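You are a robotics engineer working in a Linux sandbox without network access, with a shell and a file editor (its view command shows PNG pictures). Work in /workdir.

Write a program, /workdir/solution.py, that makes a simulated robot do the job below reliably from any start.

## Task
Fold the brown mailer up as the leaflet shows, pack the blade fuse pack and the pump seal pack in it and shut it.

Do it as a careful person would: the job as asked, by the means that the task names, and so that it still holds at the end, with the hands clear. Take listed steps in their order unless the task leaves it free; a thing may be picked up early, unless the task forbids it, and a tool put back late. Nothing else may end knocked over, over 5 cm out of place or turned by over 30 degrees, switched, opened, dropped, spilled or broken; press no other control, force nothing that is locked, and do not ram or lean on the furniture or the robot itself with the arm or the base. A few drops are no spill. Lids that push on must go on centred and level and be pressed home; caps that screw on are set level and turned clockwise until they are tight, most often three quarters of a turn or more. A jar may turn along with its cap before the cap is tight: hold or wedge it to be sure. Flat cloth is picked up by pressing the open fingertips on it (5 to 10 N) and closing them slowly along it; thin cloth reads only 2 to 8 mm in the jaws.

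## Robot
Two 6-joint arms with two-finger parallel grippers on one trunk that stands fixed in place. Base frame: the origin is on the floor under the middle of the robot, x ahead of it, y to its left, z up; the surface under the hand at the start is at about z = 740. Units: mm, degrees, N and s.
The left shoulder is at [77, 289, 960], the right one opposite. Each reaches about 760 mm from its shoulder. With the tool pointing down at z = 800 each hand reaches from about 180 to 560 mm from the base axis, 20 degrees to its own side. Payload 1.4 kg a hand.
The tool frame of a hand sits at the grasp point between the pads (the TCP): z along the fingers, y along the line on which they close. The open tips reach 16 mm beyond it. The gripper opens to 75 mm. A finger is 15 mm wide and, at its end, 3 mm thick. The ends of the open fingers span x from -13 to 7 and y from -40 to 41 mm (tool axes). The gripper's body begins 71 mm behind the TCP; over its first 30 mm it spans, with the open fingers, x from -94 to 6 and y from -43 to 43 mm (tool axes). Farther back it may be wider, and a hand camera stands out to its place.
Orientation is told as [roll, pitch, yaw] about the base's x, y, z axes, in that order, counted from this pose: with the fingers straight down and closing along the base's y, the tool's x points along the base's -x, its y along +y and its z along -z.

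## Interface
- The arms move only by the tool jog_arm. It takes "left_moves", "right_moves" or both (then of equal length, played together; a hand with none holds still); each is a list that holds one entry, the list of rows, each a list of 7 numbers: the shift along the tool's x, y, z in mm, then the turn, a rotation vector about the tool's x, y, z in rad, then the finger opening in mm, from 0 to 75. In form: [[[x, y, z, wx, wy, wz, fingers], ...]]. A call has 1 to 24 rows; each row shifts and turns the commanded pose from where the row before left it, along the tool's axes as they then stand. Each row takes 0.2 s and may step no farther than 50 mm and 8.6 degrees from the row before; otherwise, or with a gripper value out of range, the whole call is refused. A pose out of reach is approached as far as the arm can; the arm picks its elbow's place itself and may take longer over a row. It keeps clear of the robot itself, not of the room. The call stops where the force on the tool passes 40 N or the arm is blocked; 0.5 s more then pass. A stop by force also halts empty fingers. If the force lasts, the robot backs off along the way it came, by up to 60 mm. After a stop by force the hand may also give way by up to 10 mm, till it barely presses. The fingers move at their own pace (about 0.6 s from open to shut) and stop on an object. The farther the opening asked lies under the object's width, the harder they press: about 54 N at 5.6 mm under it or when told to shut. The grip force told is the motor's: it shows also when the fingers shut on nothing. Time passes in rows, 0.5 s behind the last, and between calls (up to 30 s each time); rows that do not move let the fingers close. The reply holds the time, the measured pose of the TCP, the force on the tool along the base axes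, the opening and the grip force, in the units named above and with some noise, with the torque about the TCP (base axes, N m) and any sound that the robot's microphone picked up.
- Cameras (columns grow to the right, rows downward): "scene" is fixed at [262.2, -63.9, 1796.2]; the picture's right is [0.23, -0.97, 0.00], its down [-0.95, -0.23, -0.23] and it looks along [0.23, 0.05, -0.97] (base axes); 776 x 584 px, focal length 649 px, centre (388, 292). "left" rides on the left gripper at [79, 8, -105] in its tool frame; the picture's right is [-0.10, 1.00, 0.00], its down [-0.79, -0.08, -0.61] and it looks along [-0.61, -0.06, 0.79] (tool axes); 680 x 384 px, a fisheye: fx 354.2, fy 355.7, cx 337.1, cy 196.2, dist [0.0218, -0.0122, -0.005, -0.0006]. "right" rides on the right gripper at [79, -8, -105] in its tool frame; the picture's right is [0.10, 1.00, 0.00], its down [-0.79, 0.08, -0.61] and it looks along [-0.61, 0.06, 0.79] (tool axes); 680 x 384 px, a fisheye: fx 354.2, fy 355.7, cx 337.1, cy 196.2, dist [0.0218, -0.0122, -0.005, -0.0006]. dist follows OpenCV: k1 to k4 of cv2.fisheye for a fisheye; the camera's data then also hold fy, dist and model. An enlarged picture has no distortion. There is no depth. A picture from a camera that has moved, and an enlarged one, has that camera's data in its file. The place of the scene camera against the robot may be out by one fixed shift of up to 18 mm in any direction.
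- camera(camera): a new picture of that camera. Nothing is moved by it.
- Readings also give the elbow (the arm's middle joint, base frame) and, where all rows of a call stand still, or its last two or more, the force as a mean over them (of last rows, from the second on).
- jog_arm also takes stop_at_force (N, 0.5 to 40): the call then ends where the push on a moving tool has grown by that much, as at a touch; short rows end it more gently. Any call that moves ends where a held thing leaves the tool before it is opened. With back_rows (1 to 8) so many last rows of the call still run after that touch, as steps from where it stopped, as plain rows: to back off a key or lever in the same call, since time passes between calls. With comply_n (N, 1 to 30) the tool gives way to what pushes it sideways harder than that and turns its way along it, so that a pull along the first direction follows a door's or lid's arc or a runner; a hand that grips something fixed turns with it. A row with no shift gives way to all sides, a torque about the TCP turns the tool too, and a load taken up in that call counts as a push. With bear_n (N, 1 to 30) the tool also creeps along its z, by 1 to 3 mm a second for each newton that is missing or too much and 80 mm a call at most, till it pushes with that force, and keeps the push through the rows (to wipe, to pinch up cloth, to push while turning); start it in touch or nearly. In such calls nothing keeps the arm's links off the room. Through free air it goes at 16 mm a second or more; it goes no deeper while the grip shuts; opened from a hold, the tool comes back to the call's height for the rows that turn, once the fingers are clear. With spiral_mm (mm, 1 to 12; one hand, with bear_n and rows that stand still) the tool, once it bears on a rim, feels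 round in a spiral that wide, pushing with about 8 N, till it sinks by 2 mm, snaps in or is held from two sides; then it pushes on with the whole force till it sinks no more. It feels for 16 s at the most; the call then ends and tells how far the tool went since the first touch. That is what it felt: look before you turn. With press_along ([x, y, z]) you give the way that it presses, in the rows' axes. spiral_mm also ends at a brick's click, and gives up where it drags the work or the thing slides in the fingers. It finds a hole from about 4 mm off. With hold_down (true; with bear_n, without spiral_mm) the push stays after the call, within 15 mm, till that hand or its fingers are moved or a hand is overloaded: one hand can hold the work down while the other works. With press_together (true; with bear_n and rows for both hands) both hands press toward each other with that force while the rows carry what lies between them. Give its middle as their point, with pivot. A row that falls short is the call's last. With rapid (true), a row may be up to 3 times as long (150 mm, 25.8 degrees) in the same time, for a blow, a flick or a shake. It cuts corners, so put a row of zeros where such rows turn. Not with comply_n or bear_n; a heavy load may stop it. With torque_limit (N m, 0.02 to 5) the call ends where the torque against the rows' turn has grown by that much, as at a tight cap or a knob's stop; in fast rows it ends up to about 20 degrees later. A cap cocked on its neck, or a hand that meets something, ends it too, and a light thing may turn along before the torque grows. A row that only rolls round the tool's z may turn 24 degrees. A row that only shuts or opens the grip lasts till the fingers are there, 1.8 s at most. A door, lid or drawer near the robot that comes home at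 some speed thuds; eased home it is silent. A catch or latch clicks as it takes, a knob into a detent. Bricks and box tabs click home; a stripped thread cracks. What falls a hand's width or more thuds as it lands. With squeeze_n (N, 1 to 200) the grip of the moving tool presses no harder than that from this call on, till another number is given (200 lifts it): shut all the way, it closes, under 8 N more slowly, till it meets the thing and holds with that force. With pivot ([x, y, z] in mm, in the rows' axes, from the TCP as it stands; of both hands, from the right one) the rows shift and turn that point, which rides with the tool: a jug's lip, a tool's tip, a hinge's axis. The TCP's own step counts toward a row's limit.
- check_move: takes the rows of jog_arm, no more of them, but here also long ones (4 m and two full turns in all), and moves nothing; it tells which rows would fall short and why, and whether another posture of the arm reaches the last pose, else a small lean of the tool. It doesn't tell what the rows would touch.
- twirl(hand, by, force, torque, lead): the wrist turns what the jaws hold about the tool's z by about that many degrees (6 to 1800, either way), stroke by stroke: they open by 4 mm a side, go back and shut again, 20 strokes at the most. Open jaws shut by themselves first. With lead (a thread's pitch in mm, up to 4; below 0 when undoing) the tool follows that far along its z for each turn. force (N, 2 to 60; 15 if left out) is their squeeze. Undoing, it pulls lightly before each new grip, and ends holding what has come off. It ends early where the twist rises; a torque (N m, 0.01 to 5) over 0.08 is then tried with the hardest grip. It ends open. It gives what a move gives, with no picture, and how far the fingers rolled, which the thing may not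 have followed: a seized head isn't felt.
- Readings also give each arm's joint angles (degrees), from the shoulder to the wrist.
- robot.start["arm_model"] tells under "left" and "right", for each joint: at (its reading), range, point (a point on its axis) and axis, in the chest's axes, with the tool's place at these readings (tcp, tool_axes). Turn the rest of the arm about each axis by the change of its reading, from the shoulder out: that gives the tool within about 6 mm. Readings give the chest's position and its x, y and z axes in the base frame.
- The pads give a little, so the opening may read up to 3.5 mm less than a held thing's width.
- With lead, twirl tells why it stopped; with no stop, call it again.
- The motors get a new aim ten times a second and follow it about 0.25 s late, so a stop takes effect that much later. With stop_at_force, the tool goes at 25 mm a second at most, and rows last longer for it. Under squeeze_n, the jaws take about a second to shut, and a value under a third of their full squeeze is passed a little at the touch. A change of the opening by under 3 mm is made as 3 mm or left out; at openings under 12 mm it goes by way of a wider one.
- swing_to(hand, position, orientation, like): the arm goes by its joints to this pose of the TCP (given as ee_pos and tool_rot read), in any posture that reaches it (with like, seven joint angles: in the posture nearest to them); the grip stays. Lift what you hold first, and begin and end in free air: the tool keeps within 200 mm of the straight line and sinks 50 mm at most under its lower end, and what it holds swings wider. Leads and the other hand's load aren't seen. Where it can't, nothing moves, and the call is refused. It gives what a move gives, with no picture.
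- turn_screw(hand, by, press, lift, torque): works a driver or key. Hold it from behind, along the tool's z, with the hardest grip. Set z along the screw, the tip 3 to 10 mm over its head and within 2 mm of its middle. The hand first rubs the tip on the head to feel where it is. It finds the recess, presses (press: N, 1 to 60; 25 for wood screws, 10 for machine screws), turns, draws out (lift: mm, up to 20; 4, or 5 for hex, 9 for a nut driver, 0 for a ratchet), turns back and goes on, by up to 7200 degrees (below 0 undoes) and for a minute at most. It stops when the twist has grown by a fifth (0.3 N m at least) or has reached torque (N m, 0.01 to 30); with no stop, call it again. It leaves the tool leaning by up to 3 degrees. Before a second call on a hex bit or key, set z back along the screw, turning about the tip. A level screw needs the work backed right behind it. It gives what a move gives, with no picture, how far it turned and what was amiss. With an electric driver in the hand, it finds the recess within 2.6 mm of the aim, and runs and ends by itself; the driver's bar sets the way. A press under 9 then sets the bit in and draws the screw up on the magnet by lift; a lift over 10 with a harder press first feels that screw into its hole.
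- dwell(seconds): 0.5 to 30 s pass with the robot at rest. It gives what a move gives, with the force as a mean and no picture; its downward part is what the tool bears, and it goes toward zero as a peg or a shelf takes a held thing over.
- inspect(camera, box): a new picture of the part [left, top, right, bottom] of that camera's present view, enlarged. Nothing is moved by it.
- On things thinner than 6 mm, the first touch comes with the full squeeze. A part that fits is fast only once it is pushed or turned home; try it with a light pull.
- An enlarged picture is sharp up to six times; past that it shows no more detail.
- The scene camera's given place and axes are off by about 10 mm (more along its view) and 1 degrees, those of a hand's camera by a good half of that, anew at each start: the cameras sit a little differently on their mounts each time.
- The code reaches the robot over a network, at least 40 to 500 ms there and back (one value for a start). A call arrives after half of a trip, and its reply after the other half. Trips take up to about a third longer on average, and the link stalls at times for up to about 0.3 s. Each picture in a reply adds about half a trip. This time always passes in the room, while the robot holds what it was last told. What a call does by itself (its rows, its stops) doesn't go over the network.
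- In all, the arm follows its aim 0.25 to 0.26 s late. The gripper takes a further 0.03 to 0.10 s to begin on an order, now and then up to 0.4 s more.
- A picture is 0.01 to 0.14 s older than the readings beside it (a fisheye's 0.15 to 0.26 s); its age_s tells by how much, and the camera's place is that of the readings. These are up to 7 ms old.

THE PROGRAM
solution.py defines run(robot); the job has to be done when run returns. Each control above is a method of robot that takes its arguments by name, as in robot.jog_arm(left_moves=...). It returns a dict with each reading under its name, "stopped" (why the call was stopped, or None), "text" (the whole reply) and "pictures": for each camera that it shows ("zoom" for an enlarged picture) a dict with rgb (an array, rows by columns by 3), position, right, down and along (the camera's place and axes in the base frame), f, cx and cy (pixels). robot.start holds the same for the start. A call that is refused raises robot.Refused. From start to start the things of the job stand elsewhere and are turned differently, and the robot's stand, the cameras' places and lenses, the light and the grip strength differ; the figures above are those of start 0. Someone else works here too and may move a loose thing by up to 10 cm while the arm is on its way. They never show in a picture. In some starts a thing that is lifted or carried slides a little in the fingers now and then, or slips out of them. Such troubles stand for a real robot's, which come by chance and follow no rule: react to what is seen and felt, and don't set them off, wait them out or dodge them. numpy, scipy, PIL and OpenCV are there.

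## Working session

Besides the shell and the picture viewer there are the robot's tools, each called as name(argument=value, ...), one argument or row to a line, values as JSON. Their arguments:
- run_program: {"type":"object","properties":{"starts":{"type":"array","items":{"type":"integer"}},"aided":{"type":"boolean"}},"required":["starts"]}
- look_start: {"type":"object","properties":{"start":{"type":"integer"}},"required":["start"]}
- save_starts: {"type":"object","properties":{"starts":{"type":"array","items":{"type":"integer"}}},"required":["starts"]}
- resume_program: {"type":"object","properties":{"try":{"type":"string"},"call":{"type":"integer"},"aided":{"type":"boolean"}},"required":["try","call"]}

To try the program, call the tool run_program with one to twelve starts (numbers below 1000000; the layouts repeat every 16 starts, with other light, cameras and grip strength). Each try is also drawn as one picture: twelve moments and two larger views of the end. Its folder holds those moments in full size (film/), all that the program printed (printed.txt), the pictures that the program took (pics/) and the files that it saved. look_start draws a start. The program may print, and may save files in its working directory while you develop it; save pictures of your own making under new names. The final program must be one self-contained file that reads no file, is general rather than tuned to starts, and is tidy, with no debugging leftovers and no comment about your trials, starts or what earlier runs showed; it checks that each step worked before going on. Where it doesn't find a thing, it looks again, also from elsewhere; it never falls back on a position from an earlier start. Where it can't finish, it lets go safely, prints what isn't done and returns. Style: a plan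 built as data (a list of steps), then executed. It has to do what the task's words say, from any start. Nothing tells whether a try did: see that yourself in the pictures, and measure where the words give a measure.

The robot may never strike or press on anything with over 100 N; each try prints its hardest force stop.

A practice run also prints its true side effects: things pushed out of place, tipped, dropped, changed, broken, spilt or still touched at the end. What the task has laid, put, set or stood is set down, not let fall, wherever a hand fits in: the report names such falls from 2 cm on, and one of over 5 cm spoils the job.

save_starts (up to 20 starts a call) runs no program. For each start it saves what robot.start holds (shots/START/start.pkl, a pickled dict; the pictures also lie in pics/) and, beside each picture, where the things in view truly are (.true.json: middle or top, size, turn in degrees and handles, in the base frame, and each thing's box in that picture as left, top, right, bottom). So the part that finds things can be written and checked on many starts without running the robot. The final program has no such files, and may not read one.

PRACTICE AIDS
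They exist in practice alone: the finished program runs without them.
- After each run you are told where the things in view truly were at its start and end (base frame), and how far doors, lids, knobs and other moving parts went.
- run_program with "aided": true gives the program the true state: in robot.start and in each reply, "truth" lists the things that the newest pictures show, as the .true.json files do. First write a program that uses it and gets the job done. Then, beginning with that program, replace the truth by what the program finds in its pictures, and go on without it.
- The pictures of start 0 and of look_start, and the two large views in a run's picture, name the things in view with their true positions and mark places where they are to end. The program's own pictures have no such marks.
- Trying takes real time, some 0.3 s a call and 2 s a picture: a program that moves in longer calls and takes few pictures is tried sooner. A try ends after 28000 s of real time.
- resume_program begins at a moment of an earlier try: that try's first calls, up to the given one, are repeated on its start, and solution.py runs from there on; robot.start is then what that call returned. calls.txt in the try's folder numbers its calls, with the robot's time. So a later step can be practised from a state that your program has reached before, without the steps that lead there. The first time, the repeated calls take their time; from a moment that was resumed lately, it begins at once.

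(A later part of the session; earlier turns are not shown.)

```bash
cd /workdir && cat dev/p5_base.py
```

```text
# ---------------------------------------------------------------- moves in the mailer's frame

class Way:
    """A hand's path in the mailer's frame, given as for the right hand. What a waypoint omits stays as it was."""

    def __init__(self, job, name):
        self.name, self.hand, self.aims = name, job.rig.hands[name], []
        self.origin, self.M = job.shape.origin, rotz(job.shape.yaw)
        self.flip = vec(self.hand.side, 1, 1)

    def local(self, aim):
        return self.flip * (self.M.T @ (aim.tip - self.origin))

    def tip(self, finger=None):
        """Where the fingertip has really got to."""
        return self.local(self.hand.here(self.hand.aim.finger if finger is None else finger * self.hand.side))

    def settle(self):
        """Take the place where the fingertip rests as its aim."""
        self.hand.aim.tip = self.hand.here(self.hand.aim.finger).tip
        return self

    def arc(self, hinge, out, radius, angles, force=0.0, thrust=0.0, pace=None, lean=None, up=UP):
        """Swing the fingertip about a crease, pushing along the swing with force and toward the crease with thrust."""
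        for k, angle in enumerate(angles):
            radial, ahead = cos(angle) * out + sin(angle) * up, cos(angle) * up - sin(angle) * out
            self.to(hinge + radius * radial, lean and lean(angle), push=force * ahead - thrust * radial, pace=pace)
        return self

    def to(self, tip=None, lean=None, gap=None, finger=None, push=None, pace=None, by=(0, 0, 0)):
        last = self.aims[-1] if self.aims else self.hand.aim
        last = last.by_finger(last.finger if finger is None else finger * self.hand.side)
        tip = (self.local(last) if tip is None else np.array(tip, float)) + by
        self.aims.append(Aim(self.origin + self.M @ (self.flip * tip),
                             last.R if lean is None else self.M @ attitude(self.hand.side, *lean),
                             last.gap if gap is None else gap, last.finger,
                             last.push if push is None else self.M @ (self.flip * push), pace or last.pace))
        return self


FAST, STEADY, GENTLE, SLOW, CREEP = 200, 60, 40, 25, 10    # mm/s
NONE = (0, 0, 0)
RIGHT, BACK = vec(1, 0, 0), vec(0, 1, 0)
WATCH = (    # fingertips and leans from which a free hand looks at the mailer
    ((230, -34, 233), (25, 13, 24)), ((250, 95, 215), (46, 10, 14)), ((215, -30, 165), (75, 38, 0)))
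SURVEY = (    # fingertip, lean and opening for the views that calibrate an arm
    ((60, -20, 110), (0, 0, 0), 75), ((30, 10, 70), (-78, 11, 0), 75), ((130, 60, 70), (-25, 42, 8), 75),
    ((150, -10, 60), (78, 45, 0), 0), ((100, -60, 60), (62, 20, 26), 0), ((70, 60, 80), (0, 9, 38), 0),
    ((30, 20, 60), (125, 35, 5), 0), ((60, 40, 90), (22, 11, -11), 75), (*WATCH[0], 75))
HOLDS = {    # fingertip, lean, opening and height of approach for holding the mailer still
    'back wall': ((45, 102, 0), (90, 35, -12), 0, 50),
    'side flap': ((180, 0, 0), (90, 43, 0), 64, 50),
    'front wall': ((52, -56.5, 49), (90, 50, 0), 36, 45),
}


class Bench:
    """The hands, what is known of the mailer, and the looks and moves that many steps share."""

    def __init__(self, robot):
        self.rig = Rig(robot)
        self.shape = Shape(vec(400, 0, TABLE), -90, dict.fromkeys(NAMES[1:], 0.0))
        self.scene = np.zeros(3), np.eye(3)    # shift and turn that correct the scene camera's given pose
        self.home = None                       # where the mailer is to stand for the work
        self.holder = self.held = None
        self.locked = set()                    # the sides whose walls have clicked home

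    def is_home(self, slack=1):
        return np.abs((self.shape.origin - self.home) / (5, 10, 1)).max() < slack and abs(self.shape.yaw + 90) < 3 * slack

    def way(self, name):
        return Way(self, name)

    def run(self, *ways, **options):
        paths = {way.name: way.aims for way in ways}
        for way in ways:
            way.aims = []
        return self.rig.move(paths, **options)

    def follow(self, way, limit=2.0):
        """Go waypoint by waypoint, adding to the push what it takes to keep the fingertip on its path."""
        extra, path, way.aims = np.zeros(3), way.aims, []
        for aim in path:
            aim.push = aim.push + extra
            if not self.rig.move({way.name: [aim]}):
                return False
            short = aim.tip - way.hand.here(aim.finger).tip
            extra = extra + 0.09 * short
            extra *= limit / max(limit, np.linalg.norm(extra))
            if short[2] < -18 or np.linalg.norm(short) > 25:
                return False
        return True

    def park(self, *names):
        paths = {}
        for name in names:
            hand = self.rig.hands[name]
            above = vec(*hand.aim.tip[:2], max(hand.aim.tip[2], TABLE + 150))
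            paths[name] = [Aim(above, hand.aim.R, hand.aim.gap, hand.aim.finger, pace=FAST),
                           Aim((280, -430 * hand.side, TABLE + 185), rotz(-90 - 25 * hand.side) @ attitude(hand.side, 0),
                               hand.aim.gap, pace=FAST)]
        self.rig.move(paths)

    def view(self, camera, enlarged=False):
        hands = self.rig.hands
        balls = np.concatenate([hand.balls(name != camera) for name, hand in hands.items()])
        if camera != 'scene':
            return View(self.rig.picture(camera), *hands[camera].camera(), balls)
        box, whole = None, self.rig.robot.start['pictures']['scene']
        if enlarged:
            place, axes = camera_pose(whole)
            pixels = project(whole, (self.shape.points - place - self.scene[0]) @ self.scene[1] @ axes)
            size = whole['rgb'].shape[1::-1]
            box = [int(v) for v in np.r_[np.maximum(pixels.min(0) - 35, 0), np.minimum(pixels.max(0) + 35, size)]]
        picture = self.rig.picture(camera, box)
        place, axes = camera_pose(picture)
        return View(picture, place + self.scene[0], self.scene[1] @ axes, balls)

    def measure(self, views, expected):
        """Fit the mailer to these views; expected gives the likely angles of the creases just worked on.
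        None if it does not fit, else how clearly the views tell those angles."""
        shape = Shape(self.shape.origin, self.shape.yaw, {**self.shape.angles, **expected})
        play = {name: 6 if name in expected or name in LARGE and angle > 15 else 1.5 for name, angle in shape.angles.items()}
        fixed = [f'{side} {part}' for side in self.locked for part in ('outer', 'top', 'inner', 'front ear', 'back ear')]
        for name in fixed + ['front', 'back'] * (len(self.locked) == 2):
            shape, play[name] = shape.folded(name, 90), 0.01
        for searching in (False, True):
            if searching:
                shape = search([self.view('scene'), *views[1:]], shape, shape.yaw + np.arange(-48, 49, 4))
            fit, leads = shape, {}
            for _ in range(2):
                rough = fit = refine(views, fit, play, (14, 8, 4))[0]
                for name in (name for name in expected if name not in fixed):
                    fit, leads[name] = scan(views, fit, name)
                if all(abs(fit.angles[name] - rough.angles[name]) < 15 for name in leads):
                    break
            fit, borne_out = refine(views, fit, play, (6, 4, 3))
            if borne_out:
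                self.shape = fit
                return min((lead for name, lead in leads.items() if name != 'tuck' or fit.angles['lid'] < ENTRY), default=99)
        return None

    def squared(self, name, tip, lean, gap):
        """An aim near the mailer, as if that lay square to the robot."""
        side, M = SIDE[name], rotz(-90)
        return Aim(self.shape.origin + M @ (vec(side, 1, 1) * tip), M @ attitude(side, *lean), gap, pace=FAST)

    def see(self, expected=None):
        """Measure the mailer with the scene camera and the free hands; these look from more sides while in doubt."""
        free, views, lead = [name for name in SIDE if name != self.holder], [], None
        for tip, lean in WATCH:
            aims = {name: self.squared(name, tip, lean, self.rig.hands[name].aim.gap) for name in free}
            paths = {name: [aim] * 3 for name, aim in aims.items()
                     if np.linalg.norm(aim.tip - self.rig.hands[name].aim.tip) > 25}
            if paths:
                self.rig.move(paths)
            views = [self.view('scene', True), *views[1:], *map(self.view, free)]
            lead = self.measure(views, expected or {})
            if lead is not None and lead > 5:
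                break
        if lead is None:
            raise Failed('the mailer does not look as it should')

    def find_blank(self):
        """Search the table for the flat blank, with the scene camera and the hands' cameras."""
        self.park(*SIDE)
        views = [self.view(camera) for camera in ('scene', *SIDE)]
        self.shape = search(views[:1], self.shape, np.arange(-180, 180, 4))
        if views[0].clear(self.shape.points).mean() < 0.5:
            self.shape = search(views, self.shape, np.arange(-180, 180, 4))

    def survey(self):
        """Look at the flat blank from many sides with each hand, and calibrate the arms and the scene camera on it."""
        self.find_blank()
        origin, M = self.shape.origin, rotz(self.shape.yaw)
        scene = self.view('scene', True)
        scene_fit = fit_flat(scene, origin, M)
        views, tips = {}, {}
        for name, hand in self.rig.hands.items():
            views[name], images = [], {0: [], 75: []}
            for tip, lean, gap in SURVEY:
                aim = self.squared(name, tip, lean, gap)
                aims = [Aim(aim.tip + (dx, -hand.side * dy, 0), aim.R, gap, pace=FAST)
                        for dx, dy in ((0, 0), (30, 0), (-30, 0), (0, 50), (60, 0), (-50, 50), (60, 60), (100, 30))]
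                aims = [aim for aim in aims if aim.margin(hand.side) > 7]
                if aims:
                    self.rig.move({name: aims[:1] * 4})
                    view = self.view(name)
                    images[gap].append(view.picture['rgb'])
                    fit = fit_flat(view, origin, M)
                    if fit:
                        views[name].append((hand.q, hand.heading, *fit))
            if len(views[name]) < 5 or not all(images.values()):
                return False
            tips[name] = view.picture, np.r_[finger_tips(images[75], 2), finger_tips(images[0], 1)]
        origin, yaw, error = calibrate(list(self.rig.hands.values()), views, tips, origin, self.shape.yaw)
        self.shape = Shape(origin, yaw, self.shape.angles)
        if scene_fit:
            place, axes = camera_pose(scene.picture)
            self.scene = origin + rotz(yaw) @ scene_fit[0] - place, rotz(yaw) @ scene_fit[1] @ axes.T
        return error < 1.5 and self.measure([self.view(camera, True) for camera in ('scene', *SIDE)], {}) is not None

    def press(self, way, spot, lean, gap, height, force=22):
        """Set the fingertips down on the card and bear on it."""
        way.to(spot, lean, gap, 0, NONE, FAST, UP * height).to(spot, pace=STEADY, by=UP * 10).to(spot, pace=SLOW)
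        self.run(way)
        self.run(way.to(way.tip() - UP * 2, push=-UP * force))

    def release(self, way, height=60):
        way.to(way.tip(), push=-UP * 2).to(by=UP * 8, push=NONE, pace=SLOW).to(by=UP * (height - 8), pace=FAST)
        self.run(way)

    def hold(self, name, part):
        """Hold the mailer still by this part with this hand, and see where it then stands."""
        spot, lean, gap, height = HOLDS[part]
        for tries in itertools.count():
            if (self.holder, self.held) == (name, part) and np.linalg.norm(self.way(name).tip(0) - spot) < 14:
                return
            if tries == 3:
                raise Failed(f'the {name} hand gets no hold on the {part}')
            if self.holder:
                self.let_go()
                self.see()
            if part != 'front wall' and not self.is_home(5):
                self.go_home()
            way = self.way(name)
            if part == 'front wall':
                way.to((170, -70, 130), lean, gap, 0, NONE, FAST).to(spot, by=(8, 0, height)).to(spot, pace=STEADY)
                self.run(way.to().to())
                self.rig.grip(name, 0, 40)
                grip = way.tip()
                if not self.is_home(2):
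                    self.shape = Shape(self.home, -90, self.shape.angles)
                    way = self.way(name).to(grip, lean, pace=GENTLE).to().to()
                    self.run(way)
                self.run(way.to(way.tip(), push=-UP * 19))
            else:
                self.press(way, spot, lean, gap, height)
            self.holder, self.held = name, part
            self.see()

    def let_go(self):
        """Take the holding hand off the mailer."""
        if not self.holder:
            return
        way, (_, _, gap, height) = self.way(self.holder), HOLDS[self.held]
        if self.held == 'front wall':
            self.run(way.to(way.tip(), push=NONE))
            self.rig.grip(way.name, gap)
            self.run(way.to(by=(8, 0, height), pace=STEADY).to((170, -70, 130), pace=FAST))
        else:
            self.release(way, height)
        self.holder = self.held = None

    def catch(self, way, crease, edge, leans, gap, finger):
        """Draw the pad of an open finger against a flat edge and ease that edge up, twice, to get a good purchase.
        Gives the middle and the radius of the arc on which the fingertip can now lift it."""
        out = unit(edge - crease)
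        for lean, height, angles in zip(leans, (50, 10), ((0, 1, 2.5, 6, 3), (0, 1.5))):
            way.to(edge + 6 * out + UP * height, lean, gap, finger, NONE, FAST).to(by=UP * (8 - height), pace=STEADY)
            self.run(way.to(by=UP * -9, pace=CREEP))
            table = way.tip()[2]
            for force in (3, 6, 8):
                if force < 8 or (way.tip() - edge) @ out > 5:
                    self.run(way.to(edge + UP * (table - 2), push=-force * out))
            radius = (way.settle().tip() - crease) @ out
            hinge = way.tip() - radius * out
            for angle in angles:
                self.run(way.arc(hinge, out, radius, [angle], 0.04 * angle, 3.3, 15))
            if height > 10:
                self.run(way.to(by=9 * out, push=NONE))
        return hinge, radius

    def drag(self, origin, yaw):
        """Slide the mailer to this pose under a fingertip of each hand."""
        force, ways, start = 8, [self.way(name) for name in SIDE], self.shape
        across = rotz(-90 - (start.yaw + yaw) / 2) @ vec(112 if start.angles['back'] < 20 else 180, 0, 0)
        for way in ways:
            way.to(way.flip * across * way.hand.side + UP * 90, None, 0, 0, NONE, FAST)
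            way.aims[-1].R = rotz(-90) @ attitude(way.hand.side, 80, 28, 8)
            way.to(by=UP * -78, pace=STEADY).to(by=UP * -12, pace=SLOW)
        self.run(*ways)
        self.run(*[way.to(way.tip() - UP * 2, push=-UP * force) for way in ways])
        paths = {way.name: [way.hand.aim] for way in ways}
        for way in ways:
            spot, path = way.flip * way.tip() - UP * 2, paths[way.name]
            for t in np.linspace(0, 1, 7)[1:]:
                tip = start.origin + t * (origin - start.origin) + rotz(start.yaw + t * (yaw - start.yaw)) @ spot
                path.append(Aim(tip, path[0].R, 0, 0, force * (0.4 * unit(tip - path[-1].tip) - UP), STEADY))
            path[-1].tip += min(6, np.linalg.norm(path[-1].tip - path[0].tip)) * unit(path[-1].tip - path[-2].tip)
        self.rig.move(paths)
        for _ in range(2):
            self.rig.move({name: [Aim(hand.aim.tip + (paths[name][-1].tip - hand.here().tip) * vec(1, 1, 0),
                                      hand.aim.R, 0, 0, hand.aim.push, SLOW)] for name, hand in self.rig.hands.items()})
        self.shape = Shape(origin, yaw, start.angles)
        ways = [self.way(name) for name in SIDE]
        for way in ways:
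            way.to(way.tip() - UP * 2, push=-UP * force).to(push=NONE).to(by=UP * 10, pace=SLOW).to(by=UP * 80, pace=FAST)
        self.run(*ways)

    def go_home(self):
        far = np.linalg.norm(self.shape.origin - self.home) > 40
        self.drag(self.home, self.shape.yaw + np.clip(-90 - self.shape.yaw, -35, 35) * (not far))
        self.see()
```

```bash
cd /workdir && sed -n 1,330p dev/p6_steps.py
```

```text
# ---------------------------------------------------------------- the steps

EAR_LEANS = {    # the tool's lean when an ear is at 0, 75 and 150 degrees
    'back': ((-35, 29, -17), (-58, 36, 4), (-62, 33, 30)),
    'front': ((105, 33, 18), (115, 51, 4), (70, 51, -3)),
}
ROLL = (    # angle of the inner side wall from upright, outward lean of the tool and reach of the fingertip on that wall
    (15, 41, 46), (33, 34, 46), (52, 26, 47), (72, 18, 49), (90, 12, 49), (105, 8, 49), (120, 4, 48), (135, 2, 47))
SET_TIME = 20     # s for which a crease is held overfolded, so that it springs back less
PACK_LEAN = 35    # degrees by which a hand leans away from the open lid while it puts a pack in
LID, TUCK = 109.6, 55.0


def along_flap(angle):
    """The direction of the lid or the tuck flap when it is turned this far forward from upright."""
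    return vec(0, -sin(angle), cos(angle))


def on_tuck(u, lid, tuck, reach, face=1):
    """A point on the tuck flap's outer face (or, for face 0, inside the card), this far from its crease."""
    corner = vec(u, 56.5, 64.4) + LID * along_flap(lid)
    return corner + reach * along_flap(lid + tuck) + face * CARD / 2 * along_flap(lid + tuck - 90)


def on_lid(u, lid, reach):
    """A point on the lid's outer face, this far from the tuck flap's crease."""
    return on_tuck(u, lid, 0, -reach)


def tuck_push(lid, tuck, reach, tuck_moment, lid_moment):
    """The force on the tuck flap that puts these moments, in N mm, on its crease and on the lid's."""
    across = tuck_moment / reach
    along = (across * (reach + LID * cos(tuck)) - lid_moment) / (LID * sin(tuck))
    return -across * along_flap(lid + tuck - 90) - along * along_flap(lid + tuck)


class Job(Bench):
    """What the steps of the plan do, and how they tell that they are done."""

    def __init__(self, robot):
        super().__init__(robot)
        self.surveyed, self.packs = None, {}
        self.loose = set()    # the sides whose walls were pressed and did not click

    def angle(self, crease):
        return self.shape.angles[crease]

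    def lid_lean(self):
        return self.angle('back') + self.angle('lid') - 90

    # ---- getting ready

    def is_calibrated(self):
        return self.surveyed is not None and np.linalg.norm(self.surveyed - self.shape.origin) < 45

    def calibrate(self):
        """Calibrate on the blank, and choose the place at which both hands can work on it."""
        if not self.survey():
            return
        self.surveyed = self.shape.origin
        if self.home is None:
            edge = table_front([self.view(camera) for camera in ('scene', *SIDE)])
            x = max(368, edge + 60)
            if -12 < x - 119.5 - edge < 18:
                x = edge + 119.5 + 18
            self.home = vec(x, 0, TABLE)

    # ---- the packs

    def locate(self, pack):
        """Search the table for a pack; the hand that is to take it."""
        for spot in (None, (280, 430), (330, 250), (260, 130)):
            if spot:
                self.rig.move({name: [Aim((spot[0], -spot[1] * side, TABLE + 200), rotz(-90) @ attitude(side, 0), 75,
                                          pace=FAST)] * 3 for name, side in SIDE.items()})
            for camera in ('scene', *SIDE):
                self.packs[pack] = find_pack(self.view(camera), pack)
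                if self.packs[pack]:
                    return 'left' if self.packs[pack][0][1] > 0 else 'right'
        raise Failed(f'the {pack} is not to be seen')

    def grasp(self, side, middle, heading, lean):
        """The aim that takes a pack across its width."""
        return max((Aim(middle + UP * (3 + lean / 18), rotz(heading + turn) @ attitude(side, 0, 0, lean), 75)
                    for turn in (90, -90)), key=lambda aim: aim.margin(side))

    def pick(self, name, pack, lean):
        """Close in on the pack, looking at it on the way, grip it and lift it a little. False if it is not in hand."""
        hand = self.rig.hands[name]
        aim = self.grasp(hand.side, *self.packs[pack], lean)
        self.rig.move({name: [Aim(aim.tip + UP * 130, aim.R, 75, pace=FAST)]})
        for distance in (80, 40, 40, 40):
            self.rig.move({name: [Aim(aim.tip - distance * aim.R[:, 2], aim.R, 75, pace=FAST)] * 3})
            before, self.packs[pack] = self.packs[pack], find_pack(self.view(name), pack)
            aim = self.packs[pack] and self.grasp(hand.side, *self.packs[pack], lean)
            if not aim or aim.margin(hand.side) < 3:
                return False
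            if distance == 40 and np.linalg.norm(self.packs[pack][0] - before[0]) < 8:
                break
        self.rig.move({name: [Aim(aim.tip - 30 * aim.R[:, 2], aim.R, 75, pace=STEADY), Aim(aim.tip, aim.R, 75, pace=GENTLE)]})
        if abs(self.rig.grip(name, 0, 12) - PACKS[pack][1][1]) > 7:
            self.rig.grip(name, 75)
            return False
        return self.carry(name, pack, [Aim(aim.tip + UP * 16, aim.R, 0, pace=GENTLE)])

    def carry(self, name, pack, aims):
        """Move with the pack in hand; False, with the fingers open, if it has slipped out."""
        self.rig.move({name: aims}, carrying=True)
        if self.rig.grip(name, 0, 12) > PACKS[pack][1][1] - 7:
            return True
        self.rig.grip(name, 75)
        return False

    def room_at(self, point):
        """How far a point on the table is from the blank on its way home, and from where the hands work on it."""
        shape, gaps = self.shape, [max(abs(point[1]) - 290, point[0] - self.home[0] - 70)]
        for t in np.linspace(0, 2, 15):
            origin = shape.origin + min(t, 1) * (self.home - shape.origin)
            rim = origin + RIM @ rotz(shape.yaw + max(t - 1, 0) * (-90 - shape.yaw)).T
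            gaps.append(np.linalg.norm((rim - point)[:, :2], axis=1).min() - 10)
        return min(gaps)

    def is_aside(self, pack):
        self.locate(pack)
        return self.room_at(self.packs[pack][0]) > 52

    def put_aside(self, pack):
        """Set a pack down clear of the work, lying the way in which it is to be picked up later."""
        name = 'left' if self.packs[pack][0][1] > 0 else 'right'
        side = SIDE[name]
        spots = [vec(self.home[0] + dx, -side * y, TABLE + 3) for dx, y in ((95, 385), (20, 390), (140, 330), (-40, 380))]
        spot, R = max(spots, key=lambda spot: min(self.room_at(spot), 75)), rotz(-90) @ attitude(side, 0)
        if self.pick(name, pack, 0) and self.carry(name, pack, [Aim(spot + UP * 14, R, 0, pace=100)]):
            self.rig.move({name: [Aim(spot - UP, R, 0, pace=SLOW)]})
            self.rig.grip(name, 75)
        self.park(name)

    def is_packed(self, pack, _):
        """Whether a camera sees the pack lying on the floor of the box."""
        M = rotz(self.shape.yaw)
        top = self.shape.origin + (table_grid((-88, 89), (-52, 53), 3, CARD + PACKS[pack][1][2]) - UP * TABLE) @ M.T
        for camera in ('scene', *SIDE):
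            view = self.view(camera, True)
            shown = view.clear(top) & (self.shape.cast(view.place, top.reshape(-1, 3))[1] > 0).reshape(top.shape[:2])
            if (shown & (view.sample(pack_colour(view, pack), top) > 0.5)).sum() * 9 > 500:
                return True
        return False

    def pack(self, pack, u):
        """Lay a pack on the floor of the box, this far to the right of its middle."""
        self.let_go()
        name = self.locate(pack)
        if self.grasp(SIDE[name], *self.packs[pack], PACK_LEAN).margin(SIDE[name]) < 8 or not self.pick(name, pack, PACK_LEAN):
            self.locate(pack)
            self.put_aside(pack)
        else:
            way, u = self.way(name), u * SIDE[name]
            way.to((max(way.tip()[0], 180), way.tip()[1], 22), pace=100).to((180, -4, 24), (0, 0, PACK_LEAN))
            way.to((175, -4, 92)).to((u, -4, 92))
            if self.carry(name, pack, way.aims):
                way = self.way(name).to((u, 4, 55), pace=STEADY).to((u, 6, 22))
                self.run(way.to().to(), carrying=True)
                self.run(way.to((u, 6, 6), pace=SLOW), carrying=True)
                self.rig.grip(name, way.hand.width + 8)
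            way = self.way(name)
            self.run(way.to((way.tip()[0], -4, 105), pace=STEADY).to(by=(60, -20, 25), pace=FAST))
        self.see()

    # ---- front and back walls

    def lift_walls(self):
        """Lift the blank by its front edge to break the back wall's crease, then stand the front wall up."""
        self.hold('left', 'back wall')
        way, out, hinge = self.way('right'), -BACK, vec(45, 56.5, CARD / 2)
        way.to((110, -100, 120), (90, 15, 10), 60, 1, NONE, FAST)
        pivot, radius = self.catch(way, vec(45, 56.5, 0), vec(45, -119.5, 0), ((90, 0, 8),) * 2, 60, 1)
        self.run(way.arc(pivot, out, radius, (3, 6, 10, 15, 20, 25, 30, 35, 40), 0.7, 3.5, SLOW,
                         lambda angle: (90, min(angle - 3, 22), 8)))
        caught = abs(np.linalg.norm((way.tip() - pivot)[1:]) - radius) < 7
        self.run(way.arc(pivot, out, radius, (30, 20, 12), 0.5, 2, STEADY).to(by=14 * out, push=NONE))
        if not caught:
            self.run(way.to(by=(0, 0, 70)))
            return
        self.run(way.to((45, -128, 5)))
        self.run(way.to((45, -119, 5), push=2.5 * BACK, pace=SLOW))
        for angle, radius in ((6, 175), (21.5, 173), (42, 169), (63, 166), (85, 164), (100, 163)):
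            way.arc(hinge, out, radius, [angle], 1.2, 2.5 * max(cos(angle), 0), 80)
        self.run(way)
        self.run(way.arc(hinge, out, 150, [100], 1.2, 1, SLOW))
        self.rig.wait(8)
        self.run(way.arc(hinge, out, 150, (90, 80, 72), 0.5, 0, STEADY))
        self.run(way.to(gap=0, push=NONE).to().to().to())

        def pinch_at(floor, wall):
            tip = hinge + 113 * vec(0, -cos(floor), sin(floor)) + 37 * vec(0, -cos(wall), sin(wall))
            return way.to(tip, (90, 22, 0, 90 - wall), finger=0, pace=STEADY)

        self.run(pinch_at(55, 85))
        holder = self.way('left')
        holder.to(holder.tip(), push=-UP * 2).to(by=UP * 8, push=NONE, pace=SLOW).to((200, 60, 110), (90, 35, 0), pace=FAST)
        self.run(holder)
        self.holder = self.held = None
        for floor in (40, 25, 10, 0):
            pinch_at(floor, 90)
        self.run(way.to(push=-2 * UP))
        pinch_at(0, 105)
        self.run(pinch_at(0, 115))
        self.rig.wait(3)
        self.run(pinch_at(0, 80))
        self.run(way.to(gap=40, push=NONE).to().to().to(by=UP * 70).to((150, -70, 135), pace=FAST))
        self.see({'back': 48, 'front': 62})

    def push_back_wall(self, name, top, seconds):
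        """Push the back wall forward by the lid's wing."""
        way, start = self.way(name), self.angle('back')
        hinge = vec(106, 63.5, CARD / 2)

        def swing(angle, force):
            way.arc(hinge + UP * 3 * (angle > 110), BACK, np.interp(angle, (40, 80), (120, 135)), [angle], force, 0, STEADY,
                    lambda angle: (max(0, 0.9 * (90 - angle)), 60, 0))

        behind = hinge + np.interp(start - 14, (40, 80), (120, 135)) * vec(0, cos(start - 14), sin(start - 14))
        way.to((210, 0, 150), (30, 55, 0), 0, 0, NONE, FAST).to(behind + (62, -45, 25), (max(0, 0.9 * (90 - start)), 60, 0))
        way.to(behind + (50, -4, 0))
        self.run(way.to(behind, pace=STEADY))
        for angle in np.linspace(start - 5, top, int((top - start) / 11) + 3):
            swing(angle, 1.4 * np.clip((angle - start + 10) / 60, 0, 1))
        if seconds:
            self.run(way)
            self.rig.wait(seconds)
        else:
            self.follow(way, 0.8)
        for angle in np.arange(top - 20, 65, -20):
            swing(angle, max(0, (angle - 90) / 60))
        self.run(way.to(by=(60, 0, 0), pace=FAST).to(by=(35, -50, 20)))

    def fold_back_wall(self):
        self.hold('left', 'side flap')
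        self.push_back_wall('right', 150, SET_TIME)
        self.see({'back': 83})

    def fold_front_wall(self):
        self.hold('left', 'side flap')
        way, start, hinge = self.way('right'), self.angle('front'), vec(-30, -56.5, CARD / 2)

        def at(angle):
            return (hinge + 48 * vec(0, -cos(angle), sin(angle)) - CARD / 2 * vec(0, sin(angle), cos(angle))
                    - 15 * max(0, cos(angle + 5)) * BACK)

        way.to((190, -60, 150), (90, 30, 5), 38, 1, NONE, FAST).to(at(start - 12) + (0, -6, 70), (90, 20, 5))
        self.run(way.to(by=UP * -70, pace=STEADY))
        for angle in np.linspace(start, 148, 9):
            way.to(at(angle), push=4 * np.clip((angle - start + 10) / 60, 0, 1) * vec(0, sin(angle), cos(angle)), pace=GENTLE)
        self.run(way)
        self.rig.wait(SET_TIME)
        for angle in (130, 110, 90, 75):
            way.to(at(angle), push=4 * max(0, (angle - 85) / 65) * vec(0, sin(angle), cos(angle)))
        self.run(way.to(by=(0, -6, 60), pace=STEADY).to((150, -60, 140), pace=FAST))
        self.see({'front': 83})

    def fold_ear(self, name, wall):
        self.hold(OTHER[name], 'side flap')
        way, side, tilt = self.way(name), -1 if wall == 'front' else 1, 84
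        inward = vec(0, -side * sin(tilt), cos(tilt))
        hinge = vec(95, 56.5 * side, CARD / 2) + 13 * vec(0, side * cos(tilt), sin(tilt))

        def lean(angle):
            return [np.interp(angle + 10, (0, 75, 150), values) for values in zip(*EAR_LEANS[wall])]

        start = hinge + 36 * RIGHT - 19 * inward
        if wall == 'back':
            way.to((220, 20, 120), (-10, 35, 0), 0, 0, NONE, FAST).to(start + (85, -5, 65), lean(-10)).to(start + (32, 0, 18))
        else:
            start += (-2, 3, 7)
            way.to(start + (10, 15, 80), lean(-10), 0, 0, NONE, FAST).to(start + (5, -4, 50))
        self.run(way.to(start, pace=STEADY))
        for angle in np.linspace(0, 153, 10):
            way.arc(hinge, RIGHT, 36, [angle - 10], 1.2 * min(1, angle / 25), 0.2, GENTLE, lean, inward)
        if self.follow(way.to()):
            self.rig.wait(SET_TIME)
            for angle in (130, 110, 90, 70):
                way.arc(hinge, RIGHT, 36, [angle - 10], max(0, (angle - 90) / 60), 0, GENTLE, lean, inward)
            way.to(by=(25, 0, 15), pace=FAST)
        else:
            way.to(way.tip(), push=NONE).to(by=(15, 0, 40), pace=STEADY)
        self.run(way.to(by=(45, 0, 55), pace=FAST))
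        self.see({f'{name} {wall} ear': 88})

    def straighten(self, wall):
        """Nudge a wall that has sagged outward back to upright."""
        name = OTHER[self.holder] if self.holder else 'right'
        self.hold(OTHER[name], 'side flap')
        if wall == 'back':
            self.push_back_wall(name, 94, 0)
        else:
            way, hinge, out = self.way(name), vec(60, -60, CARD / 2), -BACK
            start = hinge + 50 * vec(0, -cos(self.angle(wall) - 18), sin(self.angle(wall) - 18))
            self.run(way.to((180, -60, 150), (90, 25, 5), 0, 0, NONE, FAST).to(start + UP * 60).to(start, pace=STEADY))
            self.follow(way.arc(hinge, out, 50, [75], 0.4, 0, STEADY).arc(hinge, out, 50, (86, 93), 1.3, 0, STEADY))
            self.run(way.arc(hinge, out, 50, [70], 0, 0, STEADY).to(by=UP * 60, pace=FAST))
        self.see({wall: 83})

    # ---- side walls

    def lift_side(self, name):
        """Lift a side flap off the table, so far that it stays a little raised."""
        self.hold(OTHER[name], 'front wall')
        way = self.way(name).to((235, -6, 90), (0, 8, 0), 50, -1, NONE, FAST)
        hinge, radius = self.catch(way, vec(98.3, -6, 0), vec(229.7, -6, 0), ((0, 8, 0), (0, 15, 0)), 50, -1)
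        self.run(way.arc(hinge, RIGHT, radius, [3], 0.1, 3.5, 15, lambda angle: (0, 42, 0)))
        for angle, under in ((12, 0), (24, 3), (36, 8), (48, 13), (58, 16)):
            way.arc(hinge, RIGHT, radius - under, [angle], 0.85 * min(1, angle / 22), 3.5 * (1 - angle / 60), 30)
        self.run(way)
        way.arc(hinge, RIGHT, radius - 14, (45, 33, 22), 0.2, 0, STEADY).to(by=(36, 0, -5), push=NONE)
        self.run(way.to(by=(5, 0, 70), pace=FAST))
        self.see({f'{name} outer': 24})

    def raise_side(self, way, v, forward):
        """Bring a side wall upright, with the inner finger over its inner half; the angle at which that half then is."""
        base, start = vec(98.3, v, CARD / 2), self.angle(f'{way.name} outer')
        curl = self.angle(f'{way.name} top') + self.angle(f'{way.name} inner')
        if curl < 60:
            way.to((255, v, 95), (0, 48, forward), 0, 0, NONE, FAST).to((250, v, 25)).to((235, v, 14), pace=STEADY)
            way.to((208, v, 14)).arc(base, RIGHT, 110, [20], 0.2).arc(base, RIGHT, 110, (35, 50), 0.5)
            self.run(way.to(gap=75, finger=1).to().to())
            self.follow(way.arc(base, RIGHT, 110, (62, 76, 88), 0.8))
            return 0
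        for k, angle in enumerate(np.linspace(start, 90, 5)):
```

```bash
cd /workdir && sed -n 331,640p dev/p6_steps.py
```

```text
            tip = base + sum(length * vec(cos(angle + more), 0, sin(angle + more))
                             for length, more in ((63, 0), (6.8, curl * 0.43), (44, curl)))
            if not k:
                self.run(way.to(tip + UP * 55, (0, 18, forward), 75, 1, NONE, FAST).to(tip + UP * 4, pace=STEADY))
            way.to(tip, (0, 18 - 2 * k, forward), push=(-0.4 * k, 0, -2.2), pace=GENTLE)
        self.follow(way)
        return curl

    def is_rolled(self, name):
        return self.stands(name) and name not in self.loose

    def stands(self, name):
        return self.angle(f'{name} outer') > 78 and self.angle(f'{name} top') + self.angle(f'{name} inner') > 150

    def roll_side(self, name):
        """Raise a side wall, roll its inner half over the ears and work its tabs into the slots."""
        v, forward = -22, 21

        def roll(rows, held):
            for angle, out, radius in rows:
                push = vec(min(-2.2 * cos(angle), -0.5), 0, -2.2 * sin(angle)) if held else -2 * UP
                tip = vec(95 - 5 * np.clip((angle - 70) / 30, 0, 1) - radius * sin(angle), v, 64 + radius * cos(angle))
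                gap = (100 - tip[0]) * cos(out) + (66 - tip[2]) * sin(max(0, -out)) + max(0, (130 - angle) / 4)
                way.to(tip, (0, out, forward), min(75, gap) if angle > 100 else 75, 1, push, GENTLE)
            return way

        def astride(lean, depth=30):
            """The middle between the fingertips, from the wall's top, when they clamp the wall at this lean."""
            gap = (9.5 + depth * sin(lean)) / cos(lean)
            return vec(depth * sin(lean) - gap / 2 * cos(lean), 0, -depth * cos(lean) - gap / 2 * sin(lean))

        if self.stands(name):
            way, rolled = self.way(name), True
            way.to((160, v, 130), (0, 0, forward), 48, 1, NONE, FAST).to((72, v, 90), (0, -10, forward))
            self.run(way.to((72, v, 35), pace=STEADY))
        else:
            self.hold(OTHER[name], 'front wall')
            way = self.way(name)
            start = min(self.raise_side(way, v, forward), 125)
            rolled = self.follow(roll([row for row in ROLL if row[0] > start], True))
            self.run(way.to(way.tip(), push=-2 * UP))
            self.let_go()
            if rolled:
                self.run(roll(((145, -10, 46), (153, -18, 45)), False))
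        self.rig.clicks = 0
        self.loose.discard(name)
        if rolled:
            self.run(roll([(160, -22, 44)], False))
            self.run(way.to(finger=-1).to(gap=24, pace=SLOW).to().to().to().to().to(), squeeze_n=30)
            self.rig.grip(name, 0, 20)
            top = way.tip() - astride(22)
            for lean, outward, down in ((22, 1, 7), (26, 2, 10), (30, 2.6, 12), (34, 2.8, 12), (38, 3, 12)):
                if not self.rig.clicks:
                    self.run(way.to(top + astride(lean), (0, -lean, forward), push=(outward, 0, -down), pace=SLOW).to())
            self.rig.relax(name)
            self.rig.grip(name, 60)
        else:
            reached = np.degrees(np.arctan2(92 - way.tip()[0], way.tip()[2] - 64))
            self.run(roll([row for row in ROLL[::-1] if 45 < row[0] < reached], False))
        self.run(way.to(way.tip(), push=NONE).to(by=(-8, 0, 30), pace=STEADY).to(by=UP * 50, lean=(0, 0, forward)))
        self.see({f'{name} outer': 90, f'{name} inner': 102, f'{name} top': 78})

    def is_locked(self, name):
        return name in self.locked

    def lock_side(self, name):
        """Press on the top of a side wall till its tabs click home."""
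        way = self.way(name).to((94.5, -5, 90), (80, -2, 11), 44, 0, NONE, FAST)
        self.run(way.to().to().to(by=UP * -21, pace=SLOW))
        self.run(way.to(way.tip() - UP * 2, push=-26 * UP).to())
        self.release(way)
        (self.locked if self.rig.clicks else self.loose).add(name)
        self.see({f'{name} outer': 90, f'{name} inner': 90})

    # ---- wings, tuck flap and lid

    def crease_wing(self, name):
        """Pinch a wing and swing it in, which breaks its crease."""
        self.hold(OTHER[name], 'front wall')
        way, v = self.way(name), on_lid(0, self.lid_lean(), 42)[1] - CARD / 2

        def swing(angle):
            return vec(86.8 + 38 * cos(angle), v - 38 * sin(angle), 131), (90 - angle, 45 * cos(angle), 45 * sin(angle))

        start = self.angle(f'{name} wing')
        way.to((215, 30, 200), swing(start)[1], 44, 0, NONE, FAST).to(swing(start)[0], by=(45, 0, 45))
        self.run(way.to(*swing(start), pace=STEADY).to().to())
        self.rig.grip(name, 0, 40)
        for angle in np.linspace(start, 104, 8)[1:]:
            way.to(*swing(angle))
        self.run(way)
        self.rig.wait(3)
        self.run(way.to(*swing(70)))
        self.rig.grip(name, 36)
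        self.run(way.to(by=(18, -40, 45)).to((185, -10, 175), (75, 50, 10), pace=FAST))
        self.see({f'{name} wing': 58})

    def fold_wing(self, name):
        """Fold a wing close to the lid between the fingers, so that it springs back to square."""
        self.hold(OTHER[name], 'front wall')
        way, v, start = self.way(name), on_lid(0, self.lid_lean(), 50)[1] - CARD / 2, self.angle(f'{name} wing')

        def at(angle):
            return vec(86.8 + 38 * cos(angle) + 1.4 * sin(angle), v - 38 * sin(angle) + 1.4 * cos(angle), 122)

        way.to((175, v - 30, 140), (90, 62, 0), 75, 1, NONE, FAST)
        self.run(way.to(at(start - 3) + (28, 0, 3), pace=STEADY))
        for angle, force, gap in ((start, 0.5, 75), (72, 1.8, 75), (85, 2.6, 68), (100, 2.8, 56), (115, 2.8, 46),
                                  (130, 2.6, 36), (142, 2.2, 28)):
            if angle >= start:
                way.to(at(angle), gap=gap, push=force * vec(-sin(angle), -cos(angle) * (1 if angle < 110 else 0.5), 0),
                       pace=GENTLE)
        self.follow(way)
        way.to(finger=-1).to((way.tip(-1)[0] - 3, v + 1.4, 122), gap=38 * sin(157) + CARD, push=-0.7 * RIGHT, pace=SLOW)
        self.run(way.to().to(), squeeze_n=15)
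        self.rig.wait(SET_TIME)
        way.to(finger=1).to(at(125), gap=42, push=-RIGHT, pace=GENTLE).to(at(100), gap=56, push=NONE).to(at(80), gap=62)
        self.run(way.to(by=(60, 0, 20), pace=FAST), squeeze_n=200)
        self.see({f'{name} wing': 90})

    def fold_tuck(self):
        """Pinch the tuck flap and turn it forward, then push it on with the upper finger, toward the lid's hinge.
        It is left well short of square, so that it will bear on the front wall and keep the lid shut."""
        self.hold('left', 'front wall')
        way, lid, start, reach, over = self.way('right'), self.lid_lean(), self.angle('tuck'), 40, 77
        first = min(lid + start, over)

        def bend(tuck, lid_moment, gap):
            lean, stiff = lid + lid_moment / 14, 162 if start < 50 else 162 * np.clip((tuck - start) / 60, 0, 1)
            return way.to(on_tuck(52, lean, tuck, reach - 2), (90, 22, 0, over), gap, -1,
                          tuck_push(lean, tuck, reach - 2, stiff, lid_moment), GENTLE)

        grip = on_tuck(52, lid, start, reach, 0)
        way.to((150, 10, 280) if start < 30 else (150, -50, 250), (90, 32, 0, max(8, first - 15)), 50, 0, NONE, FAST)
        way.to(grip + 22 * RIGHT + 38 * along_flap(first + 25 * cos(first)), (90, 22, 0, first))
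        self.run(way.to(grip + 20 * RIGHT + 25 * along_flap(first), pace=STEADY).to(grip).to().to())
        if start < 50:
            self.rig.grip('right', 0)
            for t in np.linspace(0, 1, 8)[1:]:
                lean, tuck = lid - 3 * t, start + t * (over - lid + 3 - start)
                way.to(on_tuck(52, lean, tuck, reach, 0), (90, 22, 0, lean + tuck), push=1.7 * t * BACK, pace=GENTLE)
            self.run(way)
            self.run(bend(over - lid + 3, -40, 0))
        for tuck, lid_moment, gap in ((84, 0, 13), (93, 25, 18), (103, 20, 24), (113, -10, 24), (120, -45, 24), (122, -55, 24)):
            bend(tuck, lid_moment, gap)
        self.follow(way)
        self.rig.wait(3)
        for tuck, share, gap in ((105, 0.5, 24), (85, 0.15, 30), (64, 0, 44)):
            way.to(on_tuck(52, lid, tuck, reach), gap=gap, push=share * tuck_push(lid, tuck, reach, 162, 0))
        self.run(way.to(by=UP * 8).to(by=(15, -50, 18), pace=STEADY).to((170, -45, 220), (90, 35, 0, 25), pace=FAST))
        self.see({'tuck': 62})

    def tilt_lid(self):
        """Bear down on the lid's corner and swing it half way, so that it stays leaning a little forward."""
        self.let_go()
        self.see()
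        way, lid, tuck = self.way('right'), self.lid_lean(), self.angle('tuck')
        corner = on_tuck(8, lid, tuck, 12)
        way.to((170, 0, 220), (90, 36, 0), 24, 1, NONE, FAST).to(corner + (20, -8, 40))
        self.run(way.to(corner + UP * 5, (90, 36, 0, -10), pace=STEADY).to(corner, push=-2 * UP, pace=SLOW))
        for lean, push in ((lid + 4, (0, -0.4, -4.5)), (lid + 10, (0, 0, -5)), (22, (0, 0, -4.2)), (32, (0, 0, -3.2))):
            if lean > lid:
                way.to(on_tuck(8, lean, tuck + 12, 12), push=push, pace=GENTLE)
        self.follow(way.to(on_lid(8, 41, 17), finger=-1, push=(0, 0.6, -2.8)), 1.2)
        way.to(on_lid(8, 22, 17) + (0, 5, 6), push=NONE).to(by=(15, 0, 35), pace=FAST)
        self.run(way.to((170, -10, 220)))
        self.see({'lid': 22, 'tuck': tuck})

    def tuck_in(self):
        """Press the tuck flap in with the front finger, close the rear one on the lid, and lower both till the flap
        is behind the front wall. The rear finger stays on the lid."""
        way, lid, start = self.way('right'), self.lid_lean(), self.angle('tuck')

        def fork(lean, tuck, bear, wider=0.0, higher=0.0):
            front, over = on_tuck(8, lean, tuck, 39), max(-8, lean + tuck / 2 - 90)
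            gap = (on_lid(8, lean, 0) - front) @ along_flap(lean - 90) / cos(lean - over)
            return way.to(front + UP * higher, (90, 32 - lean / 8, 0, over), gap + wider, 1, -UP * bear, GENTLE)

        fork(lid, start, 0, 16, 45).aims[-1].pace = FAST
        self.run(fork(lid, start, 0, 16, 4).to())
        for more, share, bear, wider in ((2, 0.1, 0.4, 14), (5, 0.4, 1, 7), (7, 0.7, 1.6, 2), (9, 1, 2, 0)):
            fork(min(lid + more, 46), start + share * (114 - start), bear, wider)
        for squeeze in (114, 124, 134):
            fork(max(lid, 39), squeeze, 2)
            self.follow(fork(46, squeeze, 2), 1.2)
            views = [self.view('scene', True), self.view('left')]
            if self.measure(views, {'lid': 46, 'tuck': 112}) is not None and self.angle('tuck') > 108:
                way = self.way('right')
                for lean in (52, 57, 62, 67):
                    fork(lean, squeeze, 1.8)
                self.follow(way, 1.2)
                for lean, over, gap in ((69, 15, 48), (73, -3, 60), (76, -3, 75)):
                    way.to(on_lid(8, lean, 35), (90, 25, 0, over), gap, -1, (0, -0.5, -3))
                return self.run(way)
        fork(38, 95, 1, 4)
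        fork(30, start, 0, 16, 4)
        self.run(fork(30, start, 0, 16, 45).to((170, -10, 220), pace=FAST))
        return False

    def shut_lid(self):
        """Lead the tuck flap in, unless it is inside already, and press the lid home."""
        way, lid = self.way('right'), self.lid_lean()
        if lid > ENTRY:
            way.to(on_lid(8, lid, 32) + UP * 50, (90, 25, 0, -3), 75, -1, NONE, FAST)
            self.run(way.to(by=UP * -40, pace=STEADY).to(by=UP * -10, pace=SLOW))
        if lid > ENTRY or self.tuck_in():
            way = self.way('right')
            reach = LID - np.linalg.norm((way.tip() - on_tuck(0, 0, 0, -LID, 0))[1:])
            for lean in (82, 88, 91):
                way.to(on_lid(8, max(lean, lid), reach), push=-4.5 * UP, pace=GENTLE)
            self.follow(way, 1.0)
            self.run(way.to(way.tip() - UP, push=-12 * UP))
            self.rig.wait(SET_TIME)
            self.release(way, 70)
        self.see({'lid': 90, 'tuck': 68})

    def finish(self):
        """Let go of whatever the hands hold and take them clear."""
        self.let_go()
        self.park(*SIDE)


# ---------------------------------------------------------------- the plan

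def folded(**least):
    """A check that creases, given with underscores in their names, are folded at least this far."""
    return lambda job, *_: all(job.angle(name.replace('_', ' ')) >= angle for name, angle in least.items())


class Step(NamedTuple):
    what: str
    action: Callable
    arguments: tuple
    done: Callable         # tells whether the step's aim is met
    tries: int = 3
    back: int = 0          # so many earlier steps are checked again before a new try
    needed: bool = True    # if not, the work goes on when its tries are used up


def straightening(wall):
    return Step(f'straighten the {wall} wall', Job.straighten, (wall,), folded(**{wall: 79}), 2, needed=False)


def ear_steps(side):
    for wall in ('back', 'front'):
        yield straightening(wall)
        yield Step(f'fold the {side} {wall} ear in', Job.fold_ear, (side, wall), folded(**{f'{side}_{wall}_ear': 76}), 4, 1)
    yield from map(straightening, ('back', 'front'))


def side_steps(side):
    yield Step(f'lift the {side} side', Job.lift_side, (side,), folded(**{f'{side}_outer': 12}), 5)
    yield Step(f'roll the {side} side wall in', Job.roll_side, (side,), Job.is_rolled, 6, 1)
    yield Step(f'lock the {side} side wall', Job.lock_side, (side,), Job.is_locked, 4, 2)


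def wing_steps(side):
    yield Step(f'crease the {side} wing', Job.crease_wing, (side,), folded(**{f'{side}_wing': 42}))
    yield Step(f'fold the {side} wing', Job.fold_wing, (side,), folded(**{f'{side}_wing': 80}), 3, 1)


PLAN = [
    Step('find the blank', Job.calibrate, (), Job.is_calibrated, 4),
    *[Step(f'clear the {pack} away', Job.put_aside, (pack,), Job.is_aside, 5) for pack in PACKS],
    Step('slide the blank to the middle', Job.go_home, (), Job.is_home, 7),
    Step('calibrate the arms there', Job.calibrate, (), Job.is_calibrated),
    Step('square the blank', Job.go_home, (), Job.is_home, 4, needed=False),
    Step('lift the front and back walls', Job.lift_walls, (), folded(front=35, back=25), 4),
    Step('fold the back wall up', Job.fold_back_wall, (), folded(back=76)),
    Step('fold the front wall up', Job.fold_front_wall, (), folded(front=76)),
    *ear_steps('right'), *ear_steps('left'),
    *side_steps('right'), *side_steps('left'),
    *[Step(f'pack the {pack}', Job.pack, (pack, u), Job.is_packed, 6) for pack, u in zip(PACKS, (-32, 32))],
    *wing_steps('left'), *wing_steps('right'),
    Step('fold the tuck flap', Job.fold_tuck, (), folded(tuck=57), 4),
    Step('tilt the lid', Job.tilt_lid, (), folded(lid=16)),
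    Step('shut the lid', Job.shut_lid, (), folded(lid=85), 4),
]


def execute(job, plan):
    """Do each step till its check is met. Gives the steps that are left undone."""
    index, tries = 0, [0] * len(plan)
    try:
        while index < len(plan):
            step = plan[index]
            done = step.done(job, *step.arguments)
            while not done and tries[index] < step.tries:
                tries[index] += 1
                step.action(job, *step.arguments)
                done = step.done(job, *step.arguments)
                if step.back:
                    break
            if not done and tries[index] < step.tries:
                index -= step.back
            elif done or not step.needed:
                index += 1
            else:
                raise Failed(f'could not {step.what}')
    except (Failed, job.rig.robot.Refused) as trouble:
        print(f'Stopped: {trouble}.')
    return plan[index:]


def run(robot):
    job = Job(robot)
    undone = execute(job, PLAN)
    job.finish()
    print('Not done: ' + '; '.join(step.what for step in undone) if undone else 'The mailer is folded, packed and shut.')
```

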